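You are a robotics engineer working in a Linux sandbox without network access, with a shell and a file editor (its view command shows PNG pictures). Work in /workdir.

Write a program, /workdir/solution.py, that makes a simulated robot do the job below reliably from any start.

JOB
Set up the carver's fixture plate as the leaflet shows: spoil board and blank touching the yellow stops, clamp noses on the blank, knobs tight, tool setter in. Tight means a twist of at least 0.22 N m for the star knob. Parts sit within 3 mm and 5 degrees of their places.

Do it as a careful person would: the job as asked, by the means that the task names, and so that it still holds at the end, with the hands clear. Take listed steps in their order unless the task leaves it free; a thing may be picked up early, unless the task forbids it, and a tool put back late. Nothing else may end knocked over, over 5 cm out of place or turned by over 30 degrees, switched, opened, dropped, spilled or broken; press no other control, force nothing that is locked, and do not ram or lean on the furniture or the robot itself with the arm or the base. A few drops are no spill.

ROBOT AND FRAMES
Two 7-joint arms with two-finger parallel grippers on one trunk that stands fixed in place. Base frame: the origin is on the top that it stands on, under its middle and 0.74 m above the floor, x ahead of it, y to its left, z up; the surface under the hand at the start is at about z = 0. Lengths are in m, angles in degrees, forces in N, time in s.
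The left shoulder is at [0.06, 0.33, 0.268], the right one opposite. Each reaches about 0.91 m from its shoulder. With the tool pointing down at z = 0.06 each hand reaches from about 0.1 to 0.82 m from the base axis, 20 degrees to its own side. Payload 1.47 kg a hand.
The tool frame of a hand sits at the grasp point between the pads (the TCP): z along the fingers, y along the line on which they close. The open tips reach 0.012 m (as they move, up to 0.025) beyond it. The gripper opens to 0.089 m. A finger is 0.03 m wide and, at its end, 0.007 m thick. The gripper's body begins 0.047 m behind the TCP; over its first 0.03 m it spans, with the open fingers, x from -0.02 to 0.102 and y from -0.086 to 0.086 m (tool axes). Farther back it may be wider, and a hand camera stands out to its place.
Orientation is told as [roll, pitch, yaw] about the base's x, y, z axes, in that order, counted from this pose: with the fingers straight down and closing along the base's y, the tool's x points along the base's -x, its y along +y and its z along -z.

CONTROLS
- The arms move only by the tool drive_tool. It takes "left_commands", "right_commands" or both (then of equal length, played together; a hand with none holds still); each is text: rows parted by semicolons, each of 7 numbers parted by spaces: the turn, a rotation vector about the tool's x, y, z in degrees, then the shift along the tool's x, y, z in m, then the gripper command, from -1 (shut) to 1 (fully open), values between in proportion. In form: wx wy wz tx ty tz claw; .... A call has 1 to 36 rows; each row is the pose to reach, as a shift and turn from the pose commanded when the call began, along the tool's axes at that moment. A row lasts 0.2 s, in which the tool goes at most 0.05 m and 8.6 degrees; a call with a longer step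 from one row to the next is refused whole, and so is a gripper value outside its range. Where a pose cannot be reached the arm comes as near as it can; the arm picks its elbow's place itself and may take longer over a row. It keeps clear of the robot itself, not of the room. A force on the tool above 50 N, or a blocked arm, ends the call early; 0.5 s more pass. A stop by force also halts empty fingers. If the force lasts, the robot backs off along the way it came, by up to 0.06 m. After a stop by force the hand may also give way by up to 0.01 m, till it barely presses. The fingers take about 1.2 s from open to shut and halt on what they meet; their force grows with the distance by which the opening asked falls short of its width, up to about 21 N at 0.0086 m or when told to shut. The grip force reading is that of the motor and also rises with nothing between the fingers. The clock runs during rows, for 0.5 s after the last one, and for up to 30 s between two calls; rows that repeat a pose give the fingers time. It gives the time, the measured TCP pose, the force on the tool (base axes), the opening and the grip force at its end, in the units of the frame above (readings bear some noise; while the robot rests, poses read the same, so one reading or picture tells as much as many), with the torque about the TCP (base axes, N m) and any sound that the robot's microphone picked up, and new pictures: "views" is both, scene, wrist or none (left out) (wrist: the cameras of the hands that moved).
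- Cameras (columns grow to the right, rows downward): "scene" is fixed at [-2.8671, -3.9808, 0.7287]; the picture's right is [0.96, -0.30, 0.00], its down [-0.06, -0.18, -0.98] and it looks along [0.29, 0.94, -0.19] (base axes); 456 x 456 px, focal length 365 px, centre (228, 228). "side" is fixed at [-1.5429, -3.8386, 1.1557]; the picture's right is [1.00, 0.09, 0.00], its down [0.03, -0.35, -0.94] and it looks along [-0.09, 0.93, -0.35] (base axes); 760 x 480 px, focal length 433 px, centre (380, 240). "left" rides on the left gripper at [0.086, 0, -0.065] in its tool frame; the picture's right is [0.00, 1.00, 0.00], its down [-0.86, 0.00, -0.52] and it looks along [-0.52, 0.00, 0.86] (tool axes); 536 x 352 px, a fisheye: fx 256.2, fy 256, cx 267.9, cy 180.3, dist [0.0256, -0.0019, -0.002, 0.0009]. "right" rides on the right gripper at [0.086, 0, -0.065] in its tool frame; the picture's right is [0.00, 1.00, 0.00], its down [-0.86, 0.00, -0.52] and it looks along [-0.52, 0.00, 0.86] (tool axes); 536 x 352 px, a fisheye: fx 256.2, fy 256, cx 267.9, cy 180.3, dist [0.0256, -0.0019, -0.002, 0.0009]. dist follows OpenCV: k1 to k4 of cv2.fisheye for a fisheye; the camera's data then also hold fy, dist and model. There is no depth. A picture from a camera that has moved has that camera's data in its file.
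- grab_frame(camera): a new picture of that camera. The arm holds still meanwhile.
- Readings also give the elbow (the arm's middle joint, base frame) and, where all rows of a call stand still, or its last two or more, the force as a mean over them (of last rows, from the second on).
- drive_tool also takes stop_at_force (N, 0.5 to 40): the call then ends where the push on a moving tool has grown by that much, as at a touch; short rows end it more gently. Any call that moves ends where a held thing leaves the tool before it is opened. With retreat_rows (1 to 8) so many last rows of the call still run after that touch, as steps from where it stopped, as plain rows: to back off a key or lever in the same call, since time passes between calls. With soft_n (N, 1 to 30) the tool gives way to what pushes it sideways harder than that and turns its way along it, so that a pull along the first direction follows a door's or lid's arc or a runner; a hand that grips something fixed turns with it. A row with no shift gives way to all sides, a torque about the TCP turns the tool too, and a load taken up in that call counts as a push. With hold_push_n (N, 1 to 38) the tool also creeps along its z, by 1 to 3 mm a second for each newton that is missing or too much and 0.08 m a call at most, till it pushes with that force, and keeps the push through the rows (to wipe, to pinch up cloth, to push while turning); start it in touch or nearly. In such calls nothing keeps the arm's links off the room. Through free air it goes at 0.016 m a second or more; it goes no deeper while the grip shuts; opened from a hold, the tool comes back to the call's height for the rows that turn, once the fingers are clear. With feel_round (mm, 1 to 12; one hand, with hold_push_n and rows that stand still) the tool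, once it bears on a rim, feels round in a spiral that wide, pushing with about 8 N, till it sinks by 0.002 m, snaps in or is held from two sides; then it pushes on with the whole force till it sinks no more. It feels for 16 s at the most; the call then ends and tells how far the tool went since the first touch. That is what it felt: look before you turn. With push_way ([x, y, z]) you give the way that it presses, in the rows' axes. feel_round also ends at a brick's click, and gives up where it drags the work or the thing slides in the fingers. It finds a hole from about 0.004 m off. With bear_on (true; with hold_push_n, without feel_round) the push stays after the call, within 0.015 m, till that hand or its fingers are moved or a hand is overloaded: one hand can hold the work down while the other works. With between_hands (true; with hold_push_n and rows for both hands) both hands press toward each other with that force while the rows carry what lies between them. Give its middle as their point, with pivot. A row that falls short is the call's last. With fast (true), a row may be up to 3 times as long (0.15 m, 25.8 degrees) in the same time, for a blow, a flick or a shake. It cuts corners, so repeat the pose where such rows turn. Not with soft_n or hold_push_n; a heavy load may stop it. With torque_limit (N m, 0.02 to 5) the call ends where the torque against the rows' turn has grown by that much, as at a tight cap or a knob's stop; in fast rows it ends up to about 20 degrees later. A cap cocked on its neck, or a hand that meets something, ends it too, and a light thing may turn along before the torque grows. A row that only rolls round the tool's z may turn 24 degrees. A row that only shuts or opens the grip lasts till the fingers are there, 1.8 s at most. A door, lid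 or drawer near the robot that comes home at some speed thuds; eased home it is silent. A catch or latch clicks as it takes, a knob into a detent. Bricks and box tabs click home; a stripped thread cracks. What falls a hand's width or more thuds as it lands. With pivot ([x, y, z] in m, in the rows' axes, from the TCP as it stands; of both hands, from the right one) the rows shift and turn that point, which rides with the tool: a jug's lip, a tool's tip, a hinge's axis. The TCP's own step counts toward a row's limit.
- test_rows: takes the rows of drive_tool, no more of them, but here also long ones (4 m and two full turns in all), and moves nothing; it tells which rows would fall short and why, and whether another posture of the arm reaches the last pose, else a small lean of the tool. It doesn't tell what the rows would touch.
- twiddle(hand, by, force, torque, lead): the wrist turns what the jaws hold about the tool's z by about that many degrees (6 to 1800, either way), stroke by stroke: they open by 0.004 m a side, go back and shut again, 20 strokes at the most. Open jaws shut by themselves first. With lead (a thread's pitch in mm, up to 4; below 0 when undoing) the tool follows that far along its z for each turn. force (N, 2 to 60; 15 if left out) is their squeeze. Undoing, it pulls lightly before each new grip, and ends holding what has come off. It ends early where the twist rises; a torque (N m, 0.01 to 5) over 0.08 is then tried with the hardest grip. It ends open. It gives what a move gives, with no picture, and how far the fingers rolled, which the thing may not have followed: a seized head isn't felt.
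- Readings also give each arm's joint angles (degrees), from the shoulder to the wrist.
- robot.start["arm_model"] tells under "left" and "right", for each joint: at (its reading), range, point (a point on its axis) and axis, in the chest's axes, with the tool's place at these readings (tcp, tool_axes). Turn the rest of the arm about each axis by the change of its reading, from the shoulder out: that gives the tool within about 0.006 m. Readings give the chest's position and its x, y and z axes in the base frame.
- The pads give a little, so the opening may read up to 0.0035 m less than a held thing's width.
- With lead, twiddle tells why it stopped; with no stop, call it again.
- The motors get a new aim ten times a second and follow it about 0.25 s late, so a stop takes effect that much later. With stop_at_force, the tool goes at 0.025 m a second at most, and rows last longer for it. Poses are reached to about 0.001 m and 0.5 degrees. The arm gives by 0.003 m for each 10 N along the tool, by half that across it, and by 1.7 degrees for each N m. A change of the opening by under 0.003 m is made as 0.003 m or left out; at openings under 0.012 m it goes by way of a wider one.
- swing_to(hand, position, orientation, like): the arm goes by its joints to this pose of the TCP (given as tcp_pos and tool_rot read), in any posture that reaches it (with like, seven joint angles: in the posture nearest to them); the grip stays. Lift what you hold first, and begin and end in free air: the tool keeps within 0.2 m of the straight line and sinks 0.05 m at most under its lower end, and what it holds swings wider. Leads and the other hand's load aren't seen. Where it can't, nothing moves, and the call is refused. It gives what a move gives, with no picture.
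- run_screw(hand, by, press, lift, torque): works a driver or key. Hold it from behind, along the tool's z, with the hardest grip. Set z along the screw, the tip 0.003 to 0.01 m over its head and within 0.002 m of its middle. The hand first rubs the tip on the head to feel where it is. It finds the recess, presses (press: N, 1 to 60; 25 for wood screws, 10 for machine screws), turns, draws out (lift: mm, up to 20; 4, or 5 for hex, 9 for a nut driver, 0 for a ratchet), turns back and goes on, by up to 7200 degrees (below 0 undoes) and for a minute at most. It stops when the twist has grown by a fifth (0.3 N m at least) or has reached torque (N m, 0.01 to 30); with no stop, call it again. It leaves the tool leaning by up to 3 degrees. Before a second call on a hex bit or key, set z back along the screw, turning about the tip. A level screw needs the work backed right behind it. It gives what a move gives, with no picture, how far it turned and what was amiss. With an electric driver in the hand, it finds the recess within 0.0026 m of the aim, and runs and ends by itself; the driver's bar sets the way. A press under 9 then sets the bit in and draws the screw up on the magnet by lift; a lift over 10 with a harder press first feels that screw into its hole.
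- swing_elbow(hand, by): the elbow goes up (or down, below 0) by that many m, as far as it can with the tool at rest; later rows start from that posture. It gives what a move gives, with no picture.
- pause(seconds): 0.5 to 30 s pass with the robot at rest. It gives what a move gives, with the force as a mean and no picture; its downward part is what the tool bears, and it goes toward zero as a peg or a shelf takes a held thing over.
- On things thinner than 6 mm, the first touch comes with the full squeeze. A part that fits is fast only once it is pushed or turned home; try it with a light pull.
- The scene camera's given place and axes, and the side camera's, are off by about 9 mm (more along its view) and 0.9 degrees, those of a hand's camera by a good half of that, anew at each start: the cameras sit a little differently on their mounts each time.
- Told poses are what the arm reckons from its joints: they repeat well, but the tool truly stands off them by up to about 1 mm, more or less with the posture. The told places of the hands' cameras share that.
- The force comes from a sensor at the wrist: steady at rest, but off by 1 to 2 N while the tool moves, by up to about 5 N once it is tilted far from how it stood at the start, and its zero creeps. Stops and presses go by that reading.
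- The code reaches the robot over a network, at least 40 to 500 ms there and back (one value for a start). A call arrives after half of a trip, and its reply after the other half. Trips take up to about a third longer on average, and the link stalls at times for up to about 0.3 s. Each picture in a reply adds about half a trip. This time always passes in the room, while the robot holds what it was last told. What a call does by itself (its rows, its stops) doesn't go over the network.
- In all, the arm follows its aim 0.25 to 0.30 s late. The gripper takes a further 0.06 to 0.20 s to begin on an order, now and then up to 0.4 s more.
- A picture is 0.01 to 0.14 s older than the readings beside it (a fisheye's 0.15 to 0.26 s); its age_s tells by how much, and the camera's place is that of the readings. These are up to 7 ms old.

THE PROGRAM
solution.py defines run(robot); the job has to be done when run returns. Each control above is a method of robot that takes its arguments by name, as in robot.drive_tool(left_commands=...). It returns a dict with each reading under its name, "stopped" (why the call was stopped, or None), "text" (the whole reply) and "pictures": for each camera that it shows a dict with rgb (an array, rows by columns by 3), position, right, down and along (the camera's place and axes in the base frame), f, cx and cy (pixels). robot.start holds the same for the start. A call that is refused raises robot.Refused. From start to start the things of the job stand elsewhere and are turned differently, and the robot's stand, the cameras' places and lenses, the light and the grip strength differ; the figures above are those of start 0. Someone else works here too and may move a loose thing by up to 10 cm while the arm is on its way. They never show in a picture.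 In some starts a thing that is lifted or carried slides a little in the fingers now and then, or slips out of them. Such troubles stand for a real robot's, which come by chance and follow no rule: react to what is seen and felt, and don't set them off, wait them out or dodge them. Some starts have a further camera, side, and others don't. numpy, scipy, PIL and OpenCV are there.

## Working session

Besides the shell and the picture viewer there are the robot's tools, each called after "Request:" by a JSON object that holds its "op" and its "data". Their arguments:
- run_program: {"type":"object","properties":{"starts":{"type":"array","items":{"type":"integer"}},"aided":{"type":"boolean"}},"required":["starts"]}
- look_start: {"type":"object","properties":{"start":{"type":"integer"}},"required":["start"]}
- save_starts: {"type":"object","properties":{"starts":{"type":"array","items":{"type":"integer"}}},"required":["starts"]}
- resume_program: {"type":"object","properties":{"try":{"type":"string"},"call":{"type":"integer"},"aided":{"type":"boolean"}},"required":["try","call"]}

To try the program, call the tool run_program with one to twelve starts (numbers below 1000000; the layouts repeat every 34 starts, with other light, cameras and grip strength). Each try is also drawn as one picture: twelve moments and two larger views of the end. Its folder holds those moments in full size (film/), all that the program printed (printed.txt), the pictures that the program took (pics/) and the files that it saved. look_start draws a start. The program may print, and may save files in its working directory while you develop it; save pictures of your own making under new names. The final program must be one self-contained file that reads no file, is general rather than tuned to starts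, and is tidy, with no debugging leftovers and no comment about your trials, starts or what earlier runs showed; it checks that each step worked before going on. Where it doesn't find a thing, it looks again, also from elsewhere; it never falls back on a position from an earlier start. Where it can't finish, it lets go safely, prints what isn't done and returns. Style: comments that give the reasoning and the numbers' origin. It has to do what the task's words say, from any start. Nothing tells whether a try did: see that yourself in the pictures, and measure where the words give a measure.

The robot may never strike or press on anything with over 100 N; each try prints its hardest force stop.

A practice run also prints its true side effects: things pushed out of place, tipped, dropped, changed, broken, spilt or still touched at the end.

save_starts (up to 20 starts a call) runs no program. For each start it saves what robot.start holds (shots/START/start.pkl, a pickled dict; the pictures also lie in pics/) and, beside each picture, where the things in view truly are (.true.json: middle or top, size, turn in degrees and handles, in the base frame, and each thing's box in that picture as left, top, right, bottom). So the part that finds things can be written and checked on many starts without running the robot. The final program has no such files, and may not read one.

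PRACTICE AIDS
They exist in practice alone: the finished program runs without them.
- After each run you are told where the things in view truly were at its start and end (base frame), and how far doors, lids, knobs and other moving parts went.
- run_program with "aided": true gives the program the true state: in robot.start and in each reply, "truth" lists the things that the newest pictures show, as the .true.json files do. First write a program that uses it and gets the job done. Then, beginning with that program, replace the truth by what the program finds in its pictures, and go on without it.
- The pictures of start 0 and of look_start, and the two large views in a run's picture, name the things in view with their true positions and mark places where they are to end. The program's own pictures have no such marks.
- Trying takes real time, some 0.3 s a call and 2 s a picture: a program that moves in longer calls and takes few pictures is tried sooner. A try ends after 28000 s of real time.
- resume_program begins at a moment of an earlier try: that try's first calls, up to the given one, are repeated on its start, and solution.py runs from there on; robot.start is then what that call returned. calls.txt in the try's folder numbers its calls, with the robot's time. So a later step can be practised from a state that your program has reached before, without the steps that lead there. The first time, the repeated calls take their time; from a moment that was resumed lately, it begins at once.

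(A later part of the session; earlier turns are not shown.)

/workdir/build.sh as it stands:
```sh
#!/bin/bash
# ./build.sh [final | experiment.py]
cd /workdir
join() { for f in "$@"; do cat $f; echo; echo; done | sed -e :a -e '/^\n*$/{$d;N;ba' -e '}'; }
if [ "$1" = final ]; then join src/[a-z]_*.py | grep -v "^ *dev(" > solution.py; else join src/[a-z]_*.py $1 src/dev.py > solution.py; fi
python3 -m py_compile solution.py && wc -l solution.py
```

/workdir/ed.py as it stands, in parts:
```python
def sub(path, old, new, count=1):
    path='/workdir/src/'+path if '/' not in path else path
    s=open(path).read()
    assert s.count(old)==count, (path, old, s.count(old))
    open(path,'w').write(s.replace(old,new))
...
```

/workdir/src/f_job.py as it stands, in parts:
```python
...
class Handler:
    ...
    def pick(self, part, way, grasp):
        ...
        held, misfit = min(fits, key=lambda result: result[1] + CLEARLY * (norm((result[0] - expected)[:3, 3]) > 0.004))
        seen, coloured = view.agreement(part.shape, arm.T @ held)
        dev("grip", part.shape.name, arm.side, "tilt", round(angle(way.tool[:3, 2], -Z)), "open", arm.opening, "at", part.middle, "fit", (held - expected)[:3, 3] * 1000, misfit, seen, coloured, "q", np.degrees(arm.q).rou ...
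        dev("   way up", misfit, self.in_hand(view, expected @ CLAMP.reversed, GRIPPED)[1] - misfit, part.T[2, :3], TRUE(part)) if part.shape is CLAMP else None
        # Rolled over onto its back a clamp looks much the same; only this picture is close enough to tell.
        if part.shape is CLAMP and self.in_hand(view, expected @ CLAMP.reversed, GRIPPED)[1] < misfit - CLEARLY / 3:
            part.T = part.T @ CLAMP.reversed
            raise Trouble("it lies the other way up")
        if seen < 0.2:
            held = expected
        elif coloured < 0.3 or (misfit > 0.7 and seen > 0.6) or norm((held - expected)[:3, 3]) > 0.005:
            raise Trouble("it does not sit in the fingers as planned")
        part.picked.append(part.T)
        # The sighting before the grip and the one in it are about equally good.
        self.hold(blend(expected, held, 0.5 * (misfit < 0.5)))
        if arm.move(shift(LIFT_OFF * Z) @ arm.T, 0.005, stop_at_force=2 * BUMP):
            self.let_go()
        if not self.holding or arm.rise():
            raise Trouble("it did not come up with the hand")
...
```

```bash
cd /workdir && cat src/b_vision.py
```

```text
# --------------------------------------------------------------------------------------- seeing

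ANY = "any colour"


def sample(image, uv):
    uv = uv.astype(np.float32)
    flat = uv.reshape(len(uv), -1, 2)
    out = cv2.remap(image, flat[..., 0], flat[..., 1], cv2.INTER_LINEAR, borderMode=cv2.BORDER_REPLICATE)
    return out.reshape(uv.shape[:-1] + image.shape[2:])


def chroma(rgb):
    """Log ratios red/green and green/blue, which shade leaves alone, and log brightness."""
    log = np.log(cv2.GaussianBlur(rgb.astype(np.float32), (0, 0), 0.8) + 3)
    return log[..., 0] - log[..., 1], log[..., 1] - log[..., 2], log[..., 1]


def bench_tint(rgb):
    """The bench's colour ratios in a wide view, which cancel the camera's colour cast.

    Nearly all of such a view is grey or the yellower bench, so the two are split on green/blue.
    """
    a, b, light = chroma(rgb)
    pale = (abs(a - 0.1) < 0.3) & (abs(b - 0.12) < 0.33) & (light > np.log(60))
    a, b = a[pale], b[pale]
    split = np.percentile(b, [5, 95]).mean()
    for _ in range(6):
        split = (np.median(b[b > split]) + np.median(b[b <= split])) / 2
    return np.median(a[b > split]), np.median(b[b > split])


class View:
    """A hand camera's picture, with the pose of the tool that it rode on.

    The images derived from it take 12 MB, so only those in use are kept; copies of a view share them.
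    """

    def __init__(self, picture, side, tool, mount, tint):
        self.rgb = np.asarray(picture["rgb"])
        self.focal = np.array([picture["f"], picture.get("fy", picture["f"])])
        self.centre = np.array([picture["cx"], picture["cy"]])
        self.dist = np.asarray(picture["dist"])
        self.side, self.tool, self.tint = side, tool, tint
        self.set_mount(mount)
        # The lens draws a circle of about 280 px; outside it the picture is black.
        v, u = np.indices(self.rgb.shape[:2])
        self.clear = np.hypot(u - self.centre[0], v - self.centre[1]) < 1.03 * self.focal[0]
        self.clear[:2] = self.clear[-2:] = self.clear[:, :2] = self.clear[:, -2:] = False
        self.on_bench = self.clear.copy()
        self.painted = {}

    def __hash__(self):
        return id(self.rgb)

    def __eq__(self, other):
        return self.rgb is other.rgb

    @functools.lru_cache(4)
    def colours(self):
        """The two colour ratios against the bench's, and the brightness."""
        a, b, light = chroma(self.rgb)
        return a - self.tint[0], b - self.tint[1], light

    @functools.lru_cache(4)
    def linear(self):
        """Blur mixes light linearly, so edges are located in gamma-free values."""
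        return cv2.GaussianBlur((self.rgb.astype(np.float32) / 255) ** 2.2, (0, 0), 0.5)

    def set_mount(self, mount):
        self.T = self.tool @ mount
        self.eye = self.T[:3, 3]

    def local(self, points):
        return (np.asarray(points) - self.eye) @ self.T[:3, :3]

    def lens(self, local):
        r = np.hypot(local[..., 0], local[..., 1]) + 1e-12
        theta = np.minimum(np.arctan2(r, local[..., 2]), 1.6)
        bent = theta * np.polyval([*self.dist[::-1], 1], theta ** 2)
        return self.centre + self.focal * local[..., :2] * (bent / r)[..., None]

    def project(self, points):
        return self.lens(self.local(points))

    def ground(self, uv, level):
        """Where the rays through pixels meet a level plane; rays that miss it end far away."""
        d = (np.asarray(uv) - self.centre) / self.focal
        bent = theta = norm(d, axis=-1, keepdims=True) + 1e-12
        for _ in range(4):
            theta = bent / np.polyval([*self.dist[::-1], 1], theta ** 2)
        ray = np.concatenate([d / bent * np.sin(theta), np.cos(theta)], -1) @ self.T[:3, :3].T
        return self.eye + ray * (level - self.eye[2]) / np.minimum(ray[..., 2:], -1e-3)

    def at(self, mask, uv):
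        """A mask's values at pixels, False outside the picture."""
        u, v = np.round(uv[..., 0]).astype(int), np.round(uv[..., 1]).astype(int)
        inside = (u >= 0) & (u < mask.shape[1]) & (v >= 0) & (v < mask.shape[0])
        return inside & mask[v * inside, u * inside]

    def cover(self, bodies, grow=0):
        """The pixels that convex bodies (corners in the base frame) cover."""
        mask = np.zeros(self.clear.shape, np.uint8)
        for corners in bodies:
            local = self.local(corners)
            if local[:, 2].max() < 0.005:
                continue
            local[:, 2] = np.maximum(local[:, 2], 0.005)
            rim = local[cv2.convexHull((local[:, :2] / local[:, 2:]).astype(np.float32), returnPoints=False)[:, 0]]
            # Straight edges bend in a fisheye, so each is drawn in pieces.
            t = np.linspace(0, 1, 2 + 60 // len(rim), endpoint=False)[:, None]
            rim = (rim[:, None] * (1 - t) + np.roll(rim, -1, 0)[:, None] * t).reshape(-1, 3)
            cv2.fillPoly(mask, [np.round(self.lens(rim) * 8).astype(np.int32)], 1, shift=3)
        return cv2.dilate(mask, disc(grow)) > 0

    @functools.lru_cache(12)
    def mask(self, shape):
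        """How much each pixel looks like the shape's colour, from 0 to 1.

        The limits lie between the parts' typical ratios against the bench: yellow (0.2, 1.4),
        red (1.3, -0.1), blue (-0.6, -0.8), green (-0.85, 0.35), wood (0.2, 0.1), any grey
        (-0.1, -0.25). They lean toward grey because glare pales the colours.
        """
        a, b, _ = self.colours()
        if shape.kind is STOP:
            return ramp(b - 0.6 * np.maximum(a, 0), 0.3, 0.55) * ramp(a, -0.35, -0.2) * ramp(a, 0.7, 0.5)
        if shape.kind is POST:
            return ramp(a - 0.8 * b, 0.35, 0.6) * ramp(a, 0.22, 0.38)
        if shape.kind is CLAMP:
            return ramp(-a - b, 0.55, 0.8) * ramp(-b, 0.33, 0.45)
        if shape.kind is SETTER:
            return ramp(b - a, 0.08, 0.28) * ramp(-a, 0.1, 0.24)
        if shape.kind is KNOB:
            return self.knob_mask()
        return ramp(a - 0.25 * b, 0.05, 0.11) * ramp(a, 0.5, 0.38) * ramp(b, 0.55, 0.42)

    def knob_mask(self):
        """A knob is colourless and darker than what lies round it; in glare only a little darker.

        Its sides take the bench's tint, but are 1.7 darker (log units) where shadows are 1.1 at most.
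        Toppled, it shows its hub, as yellow as a stop; the star is taken to go on behind that.
        """
        a, b, light = self.colours()
        small = cv2.resize(light, None, fx=0.25, fy=0.25, interpolation=cv2.INTER_AREA)
        around = cv2.morphologyEx(small, cv2.MORPH_CLOSE, np.ones((25, 25), np.uint8))
        darker = cv2.resize(around, light.shape[::-1]) - light
        grey = ramp(np.hypot(a + 0.09, b + 0.25), 0.26, 0.16)
        on_bench = ramp(darker, 0.12, 0.3) * ramp(-b, 0.09, 0.17) * self.on_bench
        side = ramp(darker, 1.15, 1.45) * ramp(np.hypot(a + 0.03, b + 0.08), 0.2, 0.12)
        star = np.maximum(grey * np.maximum(ramp(darker, 0.55, 0.85), on_bench), side)
        closed = cv2.morphologyEx(star, cv2.MORPH_CLOSE, np.ones((41, 41), np.uint8))
        return np.maximum(star, np.minimum(closed, cv2.dilate(self.mask(STOP), disc(3))))

    def wood_kind(self, patch):
        """Against the bench round it, the blank is 0.0 yellower and 0.5 darker (log units),
        the spoil board 0.06 and 0.25, the block 0.19 and 0.05."""
        a, b, light = self.colours()
        around = (cv2.dilate(patch.astype(np.uint8), disc(14)) > 0) & self.clear & (abs(a) < 0.06) & (abs(b) < 0.12)
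        tone = np.median(b[patch])
        if around.sum() > 50:
            darker = np.percentile(light[around], 70) - np.median(light[patch])
            tone += 0.08 * (0.38 - darker) - np.median(b[around])
        return BLANK if tone < 0.028 else SPOIL if tone < 0.135 else BLOCK

    def edges(self, shape, uv, normal, search):
        """How far along each outward normal the shape's colour ends (px), and where it does.

        In place of a shape, DARK asks for the end of a dark patch and ANY for any change of colour.
        """
        steps = np.arange(-search - 3, search + 3.1, 0.5)
        along = uv[:, None] + normal[:, None] * steps[:, None]
        if shape is ANY:
            values = np.dstack([sample(image, along) for image in self.colours()]) * (1, 1, 0.6)
        else:
            values = sample(self.colours()[2], along) / -0.6 if shape is DARK else sample(self.mask(shape), along)
        total = np.cumsum(values, 1)
        k = np.arange(6, len(steps) - 6)
        drop = (total[:, k - 1] - total[:, k - 5] - total[:, k + 4] + total[:, k]) / 4
        if shape is ANY:
            change = norm(drop, axis=2)
            drop = (change == maximum_filter1d(change, 7, axis=1)) * change / (change + 0.08)
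        best = (drop - 0.15 * abs(steps[k]) / search).argmax(1)
        offset, found = steps[k][best], drop[np.arange(len(uv)), best] > 0.5
        # The true edge lies where the colour is half way from the inside's to the outside's.
        for _ in range(2):
            across = offset[:, None] + np.linspace(-2.5, 2.5, 11)
            colours = sample(self.linear(), uv[:, None] + normal[:, None] * across[..., None])
            span = colours[:, :1] - colours[:, -1:]
            share = ((colours - colours[:, -1:]) * span).sum(2) / ((span ** 2).sum(2) + 1e-9)
            share = np.clip(share, 0, 1)
            offset = offset + np.clip(0.5 * (share.sum(1) - 0.5) - 2.5, -1, 1)
        return offset, found

    def marks(self, shape, T):
        """The shape's marks that face the camera."""
        sight = unit(self.eye - apply(T, shape.middle)) @ T[:3, :3]
        return [corners for corners, facing in shape.marks if sight @ facing > 0.15]

    def outline(self, shape, T):
        """Points (part frame) on the visible outline, their pixels and their outward normals.

        The setter's glossy side may mirror the bench, so the green's inner edge round its button counts too.
        """
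        pieces = shape.pieces + [mark[mark[:, 2] == shape.height] for mark in self.marks(shape, T) if shape is SETTER]
        local = [self.local(apply(T, piece)) for piece in pieces]
        flat = [self.focal * p[:, :2] / np.maximum(p[:, 2:], 0.01) for p in local]
        hulls = [cv2.convexHull(p.astype(np.float32), returnPoints=False)[:, 0] for p in flat]
        rims = [p[hull] for p, hull in zip(flat, hulls)]
        sides = [np.roll(rim, -1, 0) - rim for rim in rims]
        points, ahead = [], []
        for n, (piece, hull) in enumerate(zip(pieces, hulls)):
            sense = 1 if n < len(shape.pieces) else -1
            ends = np.r_[0, np.cumsum(norm(sides[n], axis=1))]
            spots = np.arange(0.5, ends[-1], max(1.5, ends[-1] / 250))
            i = np.searchsorted(ends, spots) - 1
            t = ((spots - ends[i]) / (ends[i + 1] - ends[i]))[:, None]
            spot, free = rims[n][i] + t * sides[n][i], np.ones(len(i), bool)
            for m in set(range(len(rims))) - {n}:
                outward = unit(sides[m])[:, ::-1] * (1, -1)
                free &= sense * ((spot[:, None] - rims[m]) * outward).sum(2).max(1) > 0.7
            start, end = piece[hull[i]], piece[np.roll(hull, -1)[i]]
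            points.append((start + t * (end - start))[free])
            ahead.append(points[-1] + sense * 0.0005 * unit(end - start)[free])
        points = np.vstack(points)
        uv = self.project(apply(T, points))
        normal = unit(self.project(apply(T, np.vstack(ahead))) - uv)[:, ::-1] * (1, -1)
        seen = self.at(self.usable(shape), uv)
        return points[seen], uv[seen], normal[seen]

    def usable(self, shape):
        """Pixels that are neither hidden nor painted in the shape's colour."""
        return self.clear & ~self.painted[shape.kind] if shape.kind in self.painted else self.clear

    def silhouette(self, shape, T):
        """The shape's own colour as a small 0/1 picture, and that picture's top left pixel."""
        rims = [self.project(apply(T, piece)) for piece in shape.pieces]
        if shape.radius > 0.08:
            rims = [self.project(apply(T, shape.skin[::7]))]
        origin = np.floor(np.vstack(rims).min(0)).astype(int)
        size = np.ceil(np.vstack(rims).max(0)).astype(int) - origin + 1
        image = np.zeros(size[::-1], np.float32)
        marks = [self.project(apply(T, corners)) for corners in self.marks(shape, T)]
        for value, group in ((1, rims), (0, marks)):
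            for rim in group:
                cv2.fillConvexPoly(image, cv2.convexHull(np.round((rim - origin) * 8).astype(np.int32)), value, shift=3)
        return image, origin

    def agreement(self, shape, T):
        """Shares of the silhouette that are in sight (over paint, by half), and of those that have the colour."""
        image, origin = self.silhouette(shape, T)
        uv = np.argwhere(image > 0)[:, ::-1] + origin
        clear, uv = self.at(self.clear, uv).sum(), uv[self.at(self.usable(shape), uv)]
        return ((clear + len(uv)) / max(2 * image.sum(), 1),
                self.mask(shape)[uv[:, 1], uv[:, 0]].mean() if len(uv) else 0.0)


# How far a pose may stray from its first guess: shifts along, then turns (radians) about x, y, z.
RESTING = np.array([0.05, 0.05, 0.0003, 0.004, 0.004, 0.5])
ANYHOW = np.array([0.05, 0.05, 0.006, 0.3, 0.3, 0.5])


def fit(shape, guess, views, leeway=RESTING, axes=np.eye(3), searches=(8, 5, 3, 3), colour=None):
    """Move a pose until the shape's outline lies on the edges in the views.

    Returns the pose and its misfit: 0 if every outline point has an edge on it, 1 if none has
    one within 1.5 px. Blur fattens or thins a shape, so each view gets an outline width of its
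    own; all but the last may also slip a little, as the arm's error differs with its posture.
    """
    T, state = guess, np.zeros(6 + 3 * len(views))
    pivot = apply(guess, shape.middle)
    prior = np.r_[leeway, [0.3, 0.4, 0.4] * (len(views) - 1), 0.3, 0.01, 0.01] ** -2.0
    for search in (*searches, None):
        rows, gaps, total = [], [], 0
        for n, view in enumerate(views):
            points, uv, normal = view.outline(shape, T)
            if len(points) < 8:
                continue
            own = np.kron(np.eye(len(views))[n], np.c_[np.ones(len(uv)), normal])
            offset, found = view.edges(colour or shape, uv + normal * (own @ state[6:])[:, None], normal, search or 3)
            total += len(points)
            world = apply(T, points)
            moves = [*axes.T, *(np.cross(axis, world - apply(T, shape.middle)) for axis in axes.T)]
            slopes = [((view.project(world + 1e-5 * move) - uv) * normal).sum(1) / 1e-5 for move in moves]
            rows.append(np.c_[np.transpose(slopes), own][found])
            gaps.append(offset[found])
        if not rows:
            return T, 1.0
        rows, gaps = np.vstack(rows), np.concatenate(gaps)
        if search is None:
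            return T, 1 - np.maximum(1 - (gaps / 1.5) ** 2, 0).sum() / total
        step = np.zeros(len(state))
        for scale in (search, search / 2, search / 4, search / 5):
            # Neighbouring edge points err together, so each counts as if it were good to 1 px only.
            weight = 1 / (1 + ((gaps - rows @ step) / scale) ** 2) ** 2
            step = np.linalg.solve(rows.T * weight @ rows + np.diag(prior), rows.T @ (weight * gaps) - prior * state)
        state += step
        T = (shift(pivot + axes @ state[:3]) @ pose(Rotation.from_rotvec(axes @ state[3:6]).as_matrix())
             @ shift(-pivot) @ guess)


def blobs(mask, least):
    """(pixels, middle) of each patch of a mask that is at least so large, the largest first."""
    _, labels, stats, middles = cv2.connectedComponentsWithStats(mask.astype(np.uint8))
    order = 1 + np.argsort(-stats[1:, cv2.CC_STAT_AREA])
    return [(labels == k, middles[k]) for k in order if stats[k, cv2.CC_STAT_AREA] >= least]


def guess_poses(view, shape, patch, levels):
    """The few resting poses that best account for a patch of colour, each with its rarity."""
    pixels = np.argwhere(patch)[:, ::-1]
    low, high, middle = pixels.min(0), pixels.max(0), pixels.mean(0)
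    rim = int(1.3 * shape.radius * view.focal[0] / norm(view.ground(middle, max(levels)) - view.eye)) + 4
    # A covered pixel counts +1 if it belongs to the patch, -1 if it has another colour, 0 if hidden.
    evidence = np.where(patch, 1, np.minimum(2 * view.mask(shape) - 1, 0)) * view.usable(shape)
    evidence = np.pad(evidence.astype(np.float32), rim)[low[1]:high[1] + 2 * rim + 1, low[0]:high[0] + 2 * rim + 1]
    scored = []
    for level, (turned, yaws, rarity) in itertools.product(levels, shape.rests):
        for yaw in yaws:
            rest = turn(Z, yaw) @ turned
            height = apply(shape.resting(rest, (0, 0), level), shape.middle)[2]
            image, origin = view.silhouette(shape, shape.resting(rest, view.ground(middle, height), level))
            if (np.array(image.shape) <= evidence.shape).all():
                _, score, _, corner = cv2.minMaxLoc(cv2.matchTemplate(evidence, image, cv2.TM_CCORR))
                spot = view.ground(middle + low - rim + corner - origin, height)
                scored.append((score * (1 - rarity), shape.resting(rest, spot, level),
                               rarity + 0.1 * (level > min(levels))))
    scored.sort(key=lambda guess: -guess[0])
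    guesses = []
    for score, T, rarity in scored:
        fresh = all(norm(rotation_between(T, other)) > 0.5 or abs(T[2, 3] - other[2, 3]) > 0.005
                    for other, _ in guesses)
        # The best of each way to rest is tried too, and the upright pose always, as it is by far the likeliest.
        first = all(norm(T[2, :3] - other[2, :3]) > 0.1 for other, _ in guesses)
        least = 0.8 * (T[2, 2] < 0.9) if first else 0.8 if fresh and len(guesses) < 4 else 1
        if score > max(least * scored[0][0], 0):
            guesses.append((T, rarity))
    return guesses


def hole_doubt(view, T):
    """A clamp's outline is nearly the same both ways round; the dark hole tells its nose end."""
    if abs(T[2, 2]) < 0.7:
        return 0.0
    face = lathe((0.002, 0.01 * (T[2, 2] > 0)))
    hole, other = (view.project(apply(T, face + sign * CLAMP_HOLE)) for sign in (1, -1))
    blue = view.colours()[2] + np.log(view.mask(CLAMP) + 0.3)
    return 0.3 * ramp(sample(blue, hole).mean() - sample(blue, other).mean(), -0.1, 0.2)


def end_doubt(view, shape, T):
    """A knob's star and the setter's body look the same from both ends.

    The share of the part on which the hub or the button is amiss tells them apart.
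    """
    mark = shape.marks[0][0]
    body, end = view.cover([apply(T, piece) for piece in shape.pieces]), view.cover([apply(T, mark)])
    hidden = (apply(inv(T), view.eye) - mark.mean(0))[2] * (mark.mean(0) - shape.middle)[2] < 0
    shown = view.mask(STOP) if shape is KNOB else 1 - view.mask(SETTER)
    return (abs(shown - (end & ~(body & hidden))) * (body | end) * view.clear).sum() / max((body | end).sum(), 1)


class Part:
    """One thing on the bench, in the pose that best suits the views that show it.

    held: its pose in the tool frame while it is in a hand; place: its pose on the plate once fitted;
    picked: the poses from which it has been picked up so far.
    """

    def __init__(self, shape, guesses, views):
        self.shape, self.held, self.place, self.picked = shape, None, None, []
        self.settle(guesses, views)

    def settle(self, guesses, views, may_lean=False):
        def tried(guess, rarity, leeway):
            T, misfit = fit(self.shape, guess, views, leeway)
            # It cannot have sunk into what it lies on.
            T = shift(max(self.shape.lowest(guess) * (leeway is RESTING) - self.shape.lowest(T), 0) * Z) @ T
            doubt = hole_doubt(views[-1], T) if self.shape is CLAMP else 0
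            if self.shape in (KNOB, SETTER):
                both = (T, T @ self.shape.reversed) if abs(T[2, 2]) < 0.3 else (T,)
                doubt, T = min(((np.mean([end_doubt(view, self.shape, T) for view in views]), T) for T in both),
                               key=lambda pair: pair[0])
            return misfit + rarity + doubt, misfit, T, rarity

        results = sorted((tried(T, rarity, RESTING) for T, rarity in guesses), key=lambda result: result[0])
        self.guesses = [(T, rarity) for _, _, T, rarity in results]
        # Only views from different sides can tell that it leans on something.
        if may_lean and results[0][1] > 0.25 and spread(views, apply(results[0][2], self.shape.middle)) > 25:
            results += [tried(T, rarity + 0.13, ANYHOW) for T, rarity in self.guesses[:3]]
        _, self.misfit, self.T, _ = min(results, key=lambda result: result[0])
        self.views = views

    def take_in(self, sighting, may_lean):
        """Weigh a new sighting together with the earlier views that bear it out."""
        earlier = [view for view in self.views if sighting.shown_in(view)]
        earlier.sort(key=lambda view: -norm(view.eye - sighting.middle))
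        kept = self.guesses[:1] if earlier and self.shape is sighting.shape else []
        self.shape = sighting.shape
        guesses = [(T @ CLAMP.reversed if self.shape is CLAMP and T[:3, 2] @ self.T[:3, 2] < -0.5 else T, rarity)
                   for T, rarity in sighting.guesses + kept]
        self.settle(guesses, earlier[-2:] + sighting.views, may_lean)

    def shown_in(self, view):
        seen, coloured = view.agreement(self.shape, self.T)
        return seen > 0.6 and coloured > 0.55

    @property
    def middle(self):
        return apply(self.T, self.shape.middle)

    @property
    def range(self):
        return min((norm(self.middle - view.eye) for view in self.views), default=1.0)

    @property
    def certain(self):
        """Seen from close by; anything but an upright pose that suits well also needs a second view."""
        plain = self.lean < 3 and self.misfit < 0.28
        return self.range < 0.27 and self.misfit < 0.45 and (plain or spread(self.views, self.middle) > 25)

    @property
    def lean(self):
        return angle(self.T[:3, 2], Z)

    @property
    def bodies(self):
        return [apply(self.T, piece) for piece in (*self.shape.pieces, *(corners for corners, _ in self.shape.marks))]


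def spread(views, point):
    """The widest angle between the lines on which views see a point."""
    return max(angle(a.eye - point, b.eye - point) for a in views for b in views)


def sight_circle(view, plate, xy, radius, shape):
    """The pixel of the middle of a ring or hole on the plate, or None if its rim isn't all seen."""
    spokes = lathe((1, 0))
    centre = np.array([*xy, 0.0])
    for search in (5, 2):
        rim = centre + radius * spokes
        uv = view.project(apply(plate, rim))
        outward = view.project(apply(plate, rim + 0.001 * spokes)) - uv
        if not view.at(view.clear, uv).all():
            return None
        offset, found = view.edges(shape, uv, unit(outward), search)
        grown = 0.001 * offset / norm(outward, axis=1)
        for limit in (0.003, 0.001, 0.0005):
            if found.sum() < 19:
                return None
            terms = np.c_[spokes[:, :2], np.ones(len(spokes))]
            change = np.linalg.lstsq(terms[found], grown[found], rcond=None)[0]
            found &= abs(grown - terms @ change) < limit
        centre[:2] += change[:2]
    return view.project(apply(plate, centre)) if found.sum() >= 19 and abs(change[2]) < 0.0012 else None


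def find_plate(views):
    """A rough pose of the plate from its pattern of coloured rings, or None."""
    marks = [(shape, view.ground(middle, PLATE_TOP)[:2]) for view in views for shape in (STOP, POST, SETTER)
             for _, middle in blobs((view.mask(shape) > 0.5) & view.clear, 20)]
    if not marks:
        return None
    spots = np.array([spot for _, spot in marks])
    rings = np.array([xy for xy, _, _ in RINGS])
    alike = np.array([[shape is colour for shape, _ in marks] for _, _, colour in RINGS])
    best = (4.0, None)
    for (i, m), (j, n) in itertools.combinations(np.argwhere(alike), 2):
        drawn, seen = rings[j] - rings[i], spots[n] - spots[m]
        if i == j or abs(norm(drawn) - norm(seen)) > 0.012:
            continue
        T = turn(Z, np.degrees(np.arctan2(seen[1], seen[0]) - np.arctan2(drawn[1], drawn[0])))
        T[:3, 3] = [*((spots[m] + spots[n] - T[:2, :2] @ (rings[i] + rings[j])) / 2), PLATE_TOP]
        gaps = norm((rings @ T[:2, :2].T + T[:2, 3])[:, None] - spots, axis=2) + ~alike
        score = np.maximum(1 - (gaps.min(1) / 0.015) ** 2, 0).sum()
        if score > best[0]:
            best = (score, T)
    return best[1]


def calibrate(views, plate):
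    """The camera's true mount and the plate's pose, from views with the wrist turned in between.

    A mount error turns with the wrist while the plate stays put, which tells the two apart; the
    rings' known spacing gives the camera's height. Returns the mount, the plate and the rms (px).
    """
    def unpack(v):
        return (CAMERA_MOUNT @ pose(Rotation.from_rotvec(v[3:6]).as_matrix(), v[:3]),
                shift([v[6], v[7], 0]) @ plate @ turn(Z, np.degrees(v[8])))

    def gaps(v):
        mount, found = unpack(v)
        for view in views:
            view.set_mount(mount)
        errors = [view.project(apply(found, [*xy, 0])) - uv for view, xy, uv in sightings]
        return np.r_[np.ravel(errors), v[:3] / 0.01, v[3:6] / 0.02]

    sightings, v = [], np.zeros(9)
    for view in views:
        rough = find_plate([view])
        if rough is not None:
            sightings += [(view, xy, uv) for xy, radius, shape in RINGS
                          if (uv := sight_circle(view, rough, xy, radius, shape)) is not None]
    for _ in range(3):
        if len(sightings) < 12:
            return None, None, np.inf
        result = least_squares(gaps, v, x_scale=0.001, loss="soft_l1", f_scale=0.4)
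        v, errors = result.x, gaps(result.x)[:-6]
        sightings = [(view, xy, uv) for view in views for xy, radius, shape in CIRCLES
                     if (uv := sight_circle(view, unpack(v)[1], xy, radius, shape)) is not None]
    return *unpack(v), np.sqrt(np.mean(errors ** 2))


def plate_seen_from(view, plate, near):
    """The plate as this one view has it, best near a point: cancels the arm's posture error."""
    rows, gaps = [], []
    for xy, radius, shape in CIRCLES:
        uv = sight_circle(view, plate, xy, radius, shape)
        if uv is not None:
            spot = apply(plate, [*xy, 0])
            error = 0.2 + 4 * norm((spot - near)[:2])
            rows.append((view.project(spot + 1e-4 * np.eye(3)) - view.project(spot)).T / 1e-4 / error)
            gaps.append((uv - view.project(spot)) / error)
    if len(rows) < 2:
        return plate
    rows, gaps = np.vstack(rows), np.concatenate(gaps)
    # The arm is told to within about 1 mm, and most of that is already in its own calibration.
    move = least_squares(lambda d: np.r_[rows @ d - gaps, d / (0.001, 0.001, 0.0005)], np.zeros(3),
                         x_scale=0.001, loss="soft_l1").x
    return shift(move) @ plate


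def bench_share(views, points):
    """For points on the bench's level: how often they have its colour, and how often they are seen."""
    hits, seen = 0, 0
    for view in views:
        uv = view.project(points)
        visible = view.at(view.clear, uv)
        a, b, _ = view.colours()
        hits = hits + (visible & view.at((abs(a) < 0.11) & (abs(b) < 0.125), uv))
        seen = seen + visible
    return hits, seen


def bench_edge(views, start, direction, across):
    """How far from start the bench's colour reaches along a direction, over a strip across it."""
    steps = np.arange(0, 0.9, 0.005)
    points = start + steps[:, None, None] * direction + across[:, None] * np.cross(Z, direction)
    hits, seen = bench_share(views, points)
    # The edge is where the evidence for the bench's colour stops adding up.
    last = np.cumsum(hits.sum(1) - 0.3 * seen.sum(1)).argmax()
    return steps[last] if hits[last].any() and seen[last + 1:last + 8].sum() >= 20 else None


def find_leaflet(views, plate):
    """The leaflet's pose: bench colour lies just outside its foot and lower sides, none inside."""
    foot, side = np.linspace(-0.205, 0.205, 30), np.linspace(0.005, 0.1, 10)
    slope = unit(LEAFLET_BODY[1] - LEAFLET_BODY[0])

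    def border(inset):
        return np.vstack([np.outer(foot, Y) + inset * (slope if inset > 0 else X)]
                         + [np.outer(side, slope) + sign * (0.21 - inset) * Y for sign in (1, -1)])

    best = plate @ shift([0.19, 0, -PLATE_TOP])
    for inset, reach, swing, count in ((0.02, 0.14, 6, 15), (0.008, 0.024, 3, 9), (0.003, 0.006, 1, 7)):
        steps = np.linspace(-reach, reach, count)
        poses = [best @ shift([x, y, 0]) @ turn(Z, a)
                 for x in steps for y in steps for a in np.linspace(-swing, swing, 5)]
        inside, outside = (np.array([apply(T, points) for T in poses]) for points in (border(inset), border(-inset)))
        scores = bench_share(views, outside)[0].sum(1) - 2 * bench_share(views, inside)[0].sum(1)
        best = poses[scores.argmax()]
    return best
```

```bash
cd /workdir && cat > e9.py <<'E'
from ed import *
sub(F,"""        if seen < 0.2:
            held = expected
        elif coloured < 0.3 or""","""        # In deep shade between the fingers, little of the part's colour is left.
        if seen < 0.2:
            held = expected
        elif coloured < 0.15 or""")
E
python3 e9.py && ./build.sh && mkdir -p /tmp/src_c && cp src/* /tmp/src_c/ && cat src/d_bench.py
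```

```text
2508 solution.py
# ---------------------------------------------------------------------------- knowing the bench

# Beyond this range a pixel is wider than 1.8 mm, too coarse for a stop's outline.
SIGHT = 0.46
# One pose suits a view clearly better than another if its misfit is lower by this much.
CLEARLY = 0.12
# How far a fitted part may seem off its place (see RESTING), and how far the job lets it be.
SEATED = np.array([0.0002, 0.0002, 0.0001, 0.002, 0.002, 0.003])
MOST_OFF, MOST_TURNED = 0.003, 5
# Once fitted, the two boards have one outline. Pins and setter then stand on rings of their own
# colour, so they are told by their bright top faces, inside the chamfers.
STACKED = {BLANK: BLANK.looking([slab(0.18, 0.056, STACK) - SPOIL.height * Z])}
TOPS = {shape: shape.looking([lathe((radius, shape.height))])
        for shape, radius in ((STOP, 0.0068), (POST, 0.0098), (SETTER, 0.009))}
BALL = lathe(*((np.cos(a), np.sin(a)) for a in np.radians([-75, -45, -15, 15, 45, 75]))) * 1.1


class Bench:
    """What is known of the things on the bench, and the looking that keeps it up to date."""

    def __init__(self, robot):
        self.room = Room()
        self.arms = left, right = [Arm(robot, side, self.room) for side in ("left", "right")]
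        left.other, right.other = right, left
        self.uprights = np.vstack([MAST, left.chain.column, right.chain.column])
        self.screens = [BALL * ball[3] + ball[:3] for ball in MAST]
        self.screens += [body + arm.chain.shoulder * (1, 1, 0) for body in COLUMN_BODIES for arm in self.arms]
        self.arm = left
        self.plate = None
        self.parts = []
        self.overviews = []

    def loose(self, shape):
        return [part for part in self.parts if part.shape is shape and part.place is None and part.held is None]

    def movable(self):
        return [part for shape in SHAPES if shape is not BLOCK for part in self.loose(shape)]

    def lying_on(self, part):
        """The loose parts that rest on a part or hang over it."""
        outline = np.vstack(part.bodies)
        return [other for other in self.movable() if other.middle[2] > part.middle[2] + 0.002
                and beyond(outline, apply(other.T, other.shape.skin)).min() < 0.001]

    def missing(self, shape):
        return shape.count - sum(part.shape is shape for part in self.parts)

    def set_plate(self, plate):
        self.plate = plate
        for part in self.parts:
            if part.place is not None:
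                part.T = plate @ part.place

    def on_plate(self, point):
        return (abs(apply(inv(self.plate), point)[:2]) < PLATE_BODY[:, :2].max(0)).all()

    def elbow_room(self, point, without):
        """How far a point lies from anything that a part could lean on."""
        bodies = [np.vstack(part.bodies) for part in self.parts if part is not without]
        bodies.append(apply(self.plate, PLATE_BODY))
        return min(self.room.gap(point), ball_gap(point, self.uprights), *(beyond(body, point) for body in bodies))

    def relief(self, without=None):
        bodies = [apply(self.plate, body) for body in (PLATE_BODY, *STUD_BODIES)]
        return Relief(bodies + [body for part in self.parts if part is not without for body in part.bodies])

    def send(self, arm, q, opening=None):
        """Bring an arm to a posture; only one arm is ever out over the bench."""
        arm.other.retire()
        self.arm = arm
        if arm.plate is not None:
            self.set_plate(arm.plate)
        if opening is not None and opening < arm.aim:
            arm.set_opening(opening)
        arm.travel(q)
        if opening is not None and opening > arm.aim:
            arm.set_opening(opening)

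    def look(self):
        """A picture from where the working hand is, with all that hides the bench marked."""
        view = self.arm.picture()
        view.clear &= ~view.cover(self.screens)
        if self.room.leaflet is not None and self.arm.plate is not None:
            self.paint(view)
        return view

    def look_at(self, point, distance, unlike=()):
        """Aim a camera at a point, from another side than those of the views in unlike.

        Where none can be aimed, the view is the one from where the hand happens to be.
        """
        tools, costs = [], []
        for yaw, pitch, further in itertools.product(range(0, 360, 30), (0, 20, -20), (0, 0.05, 0.12)):
            tool = tool_pose((0, 0, 0), yaw, pitch)
            camera = tool @ CAMERA_MOUNT
            tool[:3, 3] = point - camera[:3, 3] - (distance + further) * camera[:3, 2]
            ray = point - np.outer(np.linspace(0.05, distance, 8), camera[:3, 2])
            tools.append(tool)
            costs.append(15 * further + 0.5 * (pitch < 0)
                         + 2 * (min(self.room.gap(ray).min(), ball_gap(ray, self.uprights).min()) < 0.02)
                         + sum(3 * ramp(angle(camera[:2, 2], view.T[:2, 2]), 100, 20) for view in unlike))
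        options = []
        for arm in self.arms:
            postures, reach = arm.reach(tools, arm.opening, arm.load)
            options += [(cost + 0.6 * (arm is not self.arm), arm, q) for cost, q in zip(reach + costs, postures)]
        for _, arm, q in sorted((option for option in options if np.isfinite(option[0])),
                                key=lambda option: option[0])[:3]:
            try:
                self.send(arm, q)
                break
            except Trouble as trouble:
                print(f"Looking from elsewhere: {trouble}.")
        return self.look()

    def measure_room(self):
        """Walls stand where the bench's colour ends; the leaflet stands behind the plate."""
        origin = np.array([0.3, 0, 0]) if self.plate is None else self.plate[:3, 3] * (1, 1, 0)
        left = bench_edge(self.overviews, origin, Y, np.linspace(-0.15, 0.3, 40))
        front = bench_edge(self.overviews, origin, X, np.r_[np.linspace(-0.5, -0.3, 20), np.linspace(0.3, 0.5, 20)])
        if left is not None:
            self.room.left = origin[1] + left - 0.005
        if front is not None:
            self.room.front = origin[0] + front - 0.005
        if self.plate is not None:
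            self.room.leaflet = find_leaflet(self.overviews, self.plate)

    def get_bearings(self):
        """Find the walls, the plate and the leaflet, and calibrate both hand cameras on the plate."""
        self.overviews = [arm.view() for arm in self.arms]
        self.measure_room()
        self.plate = find_plate(self.overviews)
        for y in (0.1, -0.1, 0.3, -0.3, 0.0):
            if self.plate is None:
                self.overviews.append(self.look_at(np.array([0.3, y, 0]), 0.45, unlike=self.overviews[-1:]))
                self.plate = find_plate(self.overviews[-1:])
        if self.plate is None:
            raise Trouble("the fixture plate is nowhere to be seen")
        self.measure_room()
        for arm in self.arms[::-1]:
            self.calibrate_camera(arm)
        self.measure_room()
        self.overviews = []

    def calibrate_camera(self, arm):
        """Only the last joint turns between the views, so the arm's own error stays the same."""
        for height in (0.14, 0.17, 0.2):
            tools = [tool_pose(apply(self.plate, [-0.01, 0, height]), yaw) for yaw in range(0, 360, 45)]
            postures, costs = arm.reach(tools, FULL_OPENING)
            views = []
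            for roll in np.radians([-135, -45, 45, 135]) if np.isfinite(costs.min()) else ():
                self.send(arm, np.r_[postures[costs.argmin(), :6], roll])
                views.append(self.look())
            mount, plate, error = calibrate(views, self.plate)
            if error < 0.6:
                for view in self.overviews + views:
                    if view.side == arm.side:
                        view.set_mount(mount)
                arm.mount, arm.plate = mount, plate
                self.set_plate(plate)
                self.overviews += views
                return
        raise Trouble(f"the {arm.side} camera cannot make out the plate's rings")

    def annotate(self, view):
        """Mark the leaflet, what lies off the bench, and the plate with its painted rings."""
        view.clear &= ~view.cover([apply(self.room.leaflet, LEAFLET_BODY)], 2)
        pixels, y = np.dstack(np.indices(view.clear.shape)[::-1]), self.plate[1, 3]
        # The plate stands in the middle of the bench's width, and the robot at its near edge.
        on, over = ((spots[..., 0] > -0.07) & (spots[..., 0] < self.room.front)
                    & (abs(spots[..., 1] - y) < self.room.left - y)
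                    for spots in (view.ground(pixels, 0), view.ground(pixels, 0.03)))
        # A part at a wall shows against its foot, where the shade is as dark and grey as a knob.
        view.clear &= on | over
        view.painted[KNOB] = ~on
        self.paint(view)

    def paint(self, view):
        view.on_bench &= ~view.cover([apply(self.plate, PLATE_BODY)], 3)
        for shape in (STOP, POST, SETTER):
            rings = [apply(self.plate, lathe((radius + 0.001, 0)) + (*xy, 0))
                     for xy, radius, colour in RINGS if colour is shape]
            view.painted[shape] = view.cover(rings, 2)
        view.painted[SETTER] &= ~view.cover([apply(self.plate, lathe((0.015, 0)) + (*POCKET, 0))])

    def levels(self, view, uv, shape):
        """The heights of the flat tops on which a part seen at a pixel may rest; it may also lie in its hole."""
        tops = [apply(self.plate, PLATE_BODY)]
        tops += [np.vstack(part.bodies) for part in self.parts if part.place is not None
                 or (part.shape in WOODS and shape not in WOODS and part.held is None)]
        spot = apply(inv(self.plate), view.ground(uv, PLATE_TOP + 0.018))[:2]
        levels = [PLATE_TOP - SUNK[shape]
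                  for xy, radius, colour in RINGS if colour is shape and norm(spot - xy) < radius]
        for corners in sorted(tops, key=lambda corners: -corners[:, 2].max()):
            level = corners[:, 2].max()
            outside = beyond(corners, view.ground(uv, level + 0.01))
            if outside < min(shape.radius / 2, 0.02):
                levels.append(level)
            if outside < -0.008:
                return levels
        return levels + [0]

    def sightings(self, view, colour, settled):
        """The parts of one colour that a view shows, apart from the settled ones."""
        left_over = (view.mask(colour[0]) > 0.5) & view.usable(colour[0])
        left_over &= ~view.cover([body for part in settled for body in part.bodies], 4)
        left_over = cv2.morphologyEx(left_over.astype(np.uint8), cv2.MORPH_OPEN, disc(1)) > 0
        found, patches = [], blobs(left_over, 25)
        while patches and len(found) < 4:
            patch, middle = patches.pop(0)
            distance = norm(view.ground(middle, 0.015) - view.eye)
            # Seen end on, the slimmest part still fills a sixth of its bounding circle.
            filled = patch.sum() / (np.pi * (view.focal[0] * colour[0].radius / distance) ** 2)
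            if distance > SIGHT or not 0.07 < filled < 2.5:
                continue
            # Wood is told by its tint against the bench, unless the hand has just put it there.
            known = [part.shape for part in self.parts if part.shape in colour and part.picked and part not in settled
                     and beyond(np.vstack(part.bodies), view.ground(middle, part.middle[2])) < 0]
            shape = colour[0] if colour is not WOODS else known[0] if known else view.wood_kind(patch)
            guesses = guess_poses(view, shape, patch, self.levels(view, middle, shape))
            part = Part(shape, guesses, [view]) if guesses else None
            # The plate's holes and the shade under the clamps can pass for parts, but only roughly.
            if part and part.shown_in(view) and part.misfit < (0.4 if self.on_plate(part.middle) else 0.7):
                found.append(part)
                patches += blobs(patch & ~view.cover(part.bodies, 4), 25)
        return found

    def digest(self, view, focus=None):
        """Bring the list of parts up to date with a view; focus is measured afresh in any case."""
        self.annotate(view)
        for colour in COLOURS:
            settled, open_to_change, gone = [], [], []
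            for part in (part for part in self.parts if part.shape in colour):
                seen, coloured = view.agreement(part.shape, part.T)
                distance = norm(part.middle - view.eye)
                better = distance < 0.85 * part.range or len(part.views) < 2 or coloured < 0.6
                if part.place is not None or part.held is not None:
                    settled.append(part)
                elif seen > 0.6 and coloured < 0.25 and distance < SIGHT:
                    gone.append(part)
                else:
                    (open_to_change if part is focus or (seen > 0.7 and better) else settled).append(part)
            for new in self.sightings(view, colour, settled):
                # It is a known part if it lies where that one does, or else if that one has vanished.
                same = ([part for part in open_to_change if beyond(np.vstack(part.bodies), new.middle) < 0.012]
                        or [part for part in gone if part.shape is new.shape])
                if same:
                    old = min(same, key=lambda part: norm(part.middle - new.middle))
                    old.take_in(new, self.elbow_room(new.middle, without=old) < new.shape.radius + 0.005)
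                    (gone if old in gone else open_to_change).remove(old)
                else:
                    self.parts.append(new)
            self.parts = [part for part in self.parts if part not in gone]
            for shape in colour:
                while self.missing(shape) < 0:
                    self.parts.remove(max(self.loose(shape), key=lambda part: part.misfit + part.range))

    def showing(self, part, T, view):
        """A view with all marked that may hide a part in a pose.

        A body cannot hide the part if a plane has it on one side, and part and camera on the other.
        """
        own = np.vstack([apply(T, part.shape.corners), view.eye])
        if part.place is not None:
            own = own[own[:, 2] > self.plate[2, 3] - 0.001]
        others = [body for other in self.parts if other is not part for body in other.bodies]
        others += [apply(self.plate, body) for body in (PLATE_BODY, *STUD_BODIES)]
        hiding = [body for body in others
                  if not ((body.min(0) > own.max(0) - 0.001) | (body.max(0) < own.min(0) + 0.001)).any()]
        view = copy.copy(view)
        view.clear = view.clear & ~view.cover(hiding, 2)
        return view

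    def measure(self, part, view):
        """A fitted part's place and its pose as one view has them, and the misfit; None if too little shows."""
        place = plate_seen_from(view, self.plate, part.middle) @ inv(self.plate) @ part.T
        shape, view = {**STACKED, **TOPS}.get(part.shape, part.shape), self.showing(part, place, view)
        view.painted = {}
        seen, coloured = view.agreement(shape, place)
        if seen < 0.5 or norm(part.middle - view.eye) > 0.3:
            return None
        if part.shape in TOPS:
            return place, *fit(shape, place, [view], SEATED * (15, 15, 1, 1, 1, 1), searches=(6, 4, 3, 2), colour=ANY)
        T, misfit = fit(shape, place, [view], searches=(10, 6, 3, 3))
        return place, T, misfit if coloured > 0.3 else 1

    def astray(self, part, view):
        """Whether a view shows a fitted part off its place (None if it shows too little), and its pose there."""
        measured = self.measure(part, view)
        if measured is None:
            return None, part.T
        place, T, misfit = measured
        turned = np.degrees(norm(rotation_between(T, place)))
        dev("   check", part.shape.name, f"misfit {misfit:.2f} off {norm((T - place)[:2, 3]) * 1000:.1f} turned {turned:.1f}")
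        # Cocked in its pocket, the setter may seem in place from one side, but its button has the wrong outline.
        misshapen = misfit > (0.25 if part.shape is SETTER else 0.6)
        return bool(misshapen or norm((T - place)[:2, 3]) > MOST_OFF or turned > MOST_TURNED), T

    def against_stops(self, board, stops):
        """The widest gap between a board and a stop, and the most that a stop leans; zeros if no view shows it.

        A stop's top that stands further off its hole than the play allows tells the lean, to about a degree.
        """
        views = []
        for _ in range(4):
            views.append(self.look_at(board.middle, 0.2, unlike=views) if views else self.look())
            measured = [self.measure(part, views[-1]) for part in (board, *stops)]
            if all(result is not None and result[2] < 0.45 for result in measured):
                board.T, gaps, leans = measured[0][1], [], []
                for hole, top, _ in measured[1:]:
                    off = (top - hole)[:2, 3]
                    foot = hole[:2, 3] + unit(off) * min(norm(off), PLAY)
                    gaps.append(beyond(np.vstack(board.bodies), foot) - STOP.corners[:, 0].max())
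                    leans.append(np.degrees((norm(off) - PLAY) / (STOP.height - SPIGOT)))
                dev("   stops", np.array(gaps) * 1000, np.array(leans))
                return max(gaps), max(leans)
        return 0, 0

    def inspect(self, part):
        """Look at a part from close by and from other sides, until its pose is beyond doubt."""
        taken = part.views[-1:]
        for _ in range(3):
            taken.append(self.look_at(part.middle, 0.2, unlike=taken))
            self.digest(taken[-1], part)
            if part not in self.parts or part.certain:
                return

    def survey(self, wanted=SHAPES, first=()):
        """Look over the bench from afar, then closer from other sides, then along its rim, until all is found."""
        inner = [(0.5, 0.33), (0.17, 0.33), (0.12, 0), (0.52, 0), (0.5, -0.33), (0.17, -0.33)]
        rim = [(0.66, 0.3), (0.55, 0.52), (0.15, 0.52), (0, 0.15),
               (0, -0.15), (0.15, -0.52), (0.55, -0.52), (0.66, -0.3)]
        taken = collections.defaultdict(list)
        for spots, distance in ((inner, 0.33), (inner, 0.26), (rim, 0.28), (inner, 0.3)):
            spots = [(x, y + self.plate[1, 3]) for x, y in spots[::1 if self.arm.side == "left" else -1]]
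            for spot in [tuple(point[:2]) for point in first] + spots:
                if not any(self.missing(shape) for shape in wanted):
                    return
                views = taken[tuple(np.round(spot, 1))]
                views.append(self.look_at(np.array([*spot, 0]), distance, unlike=views))
                self.digest(views[-1])
```

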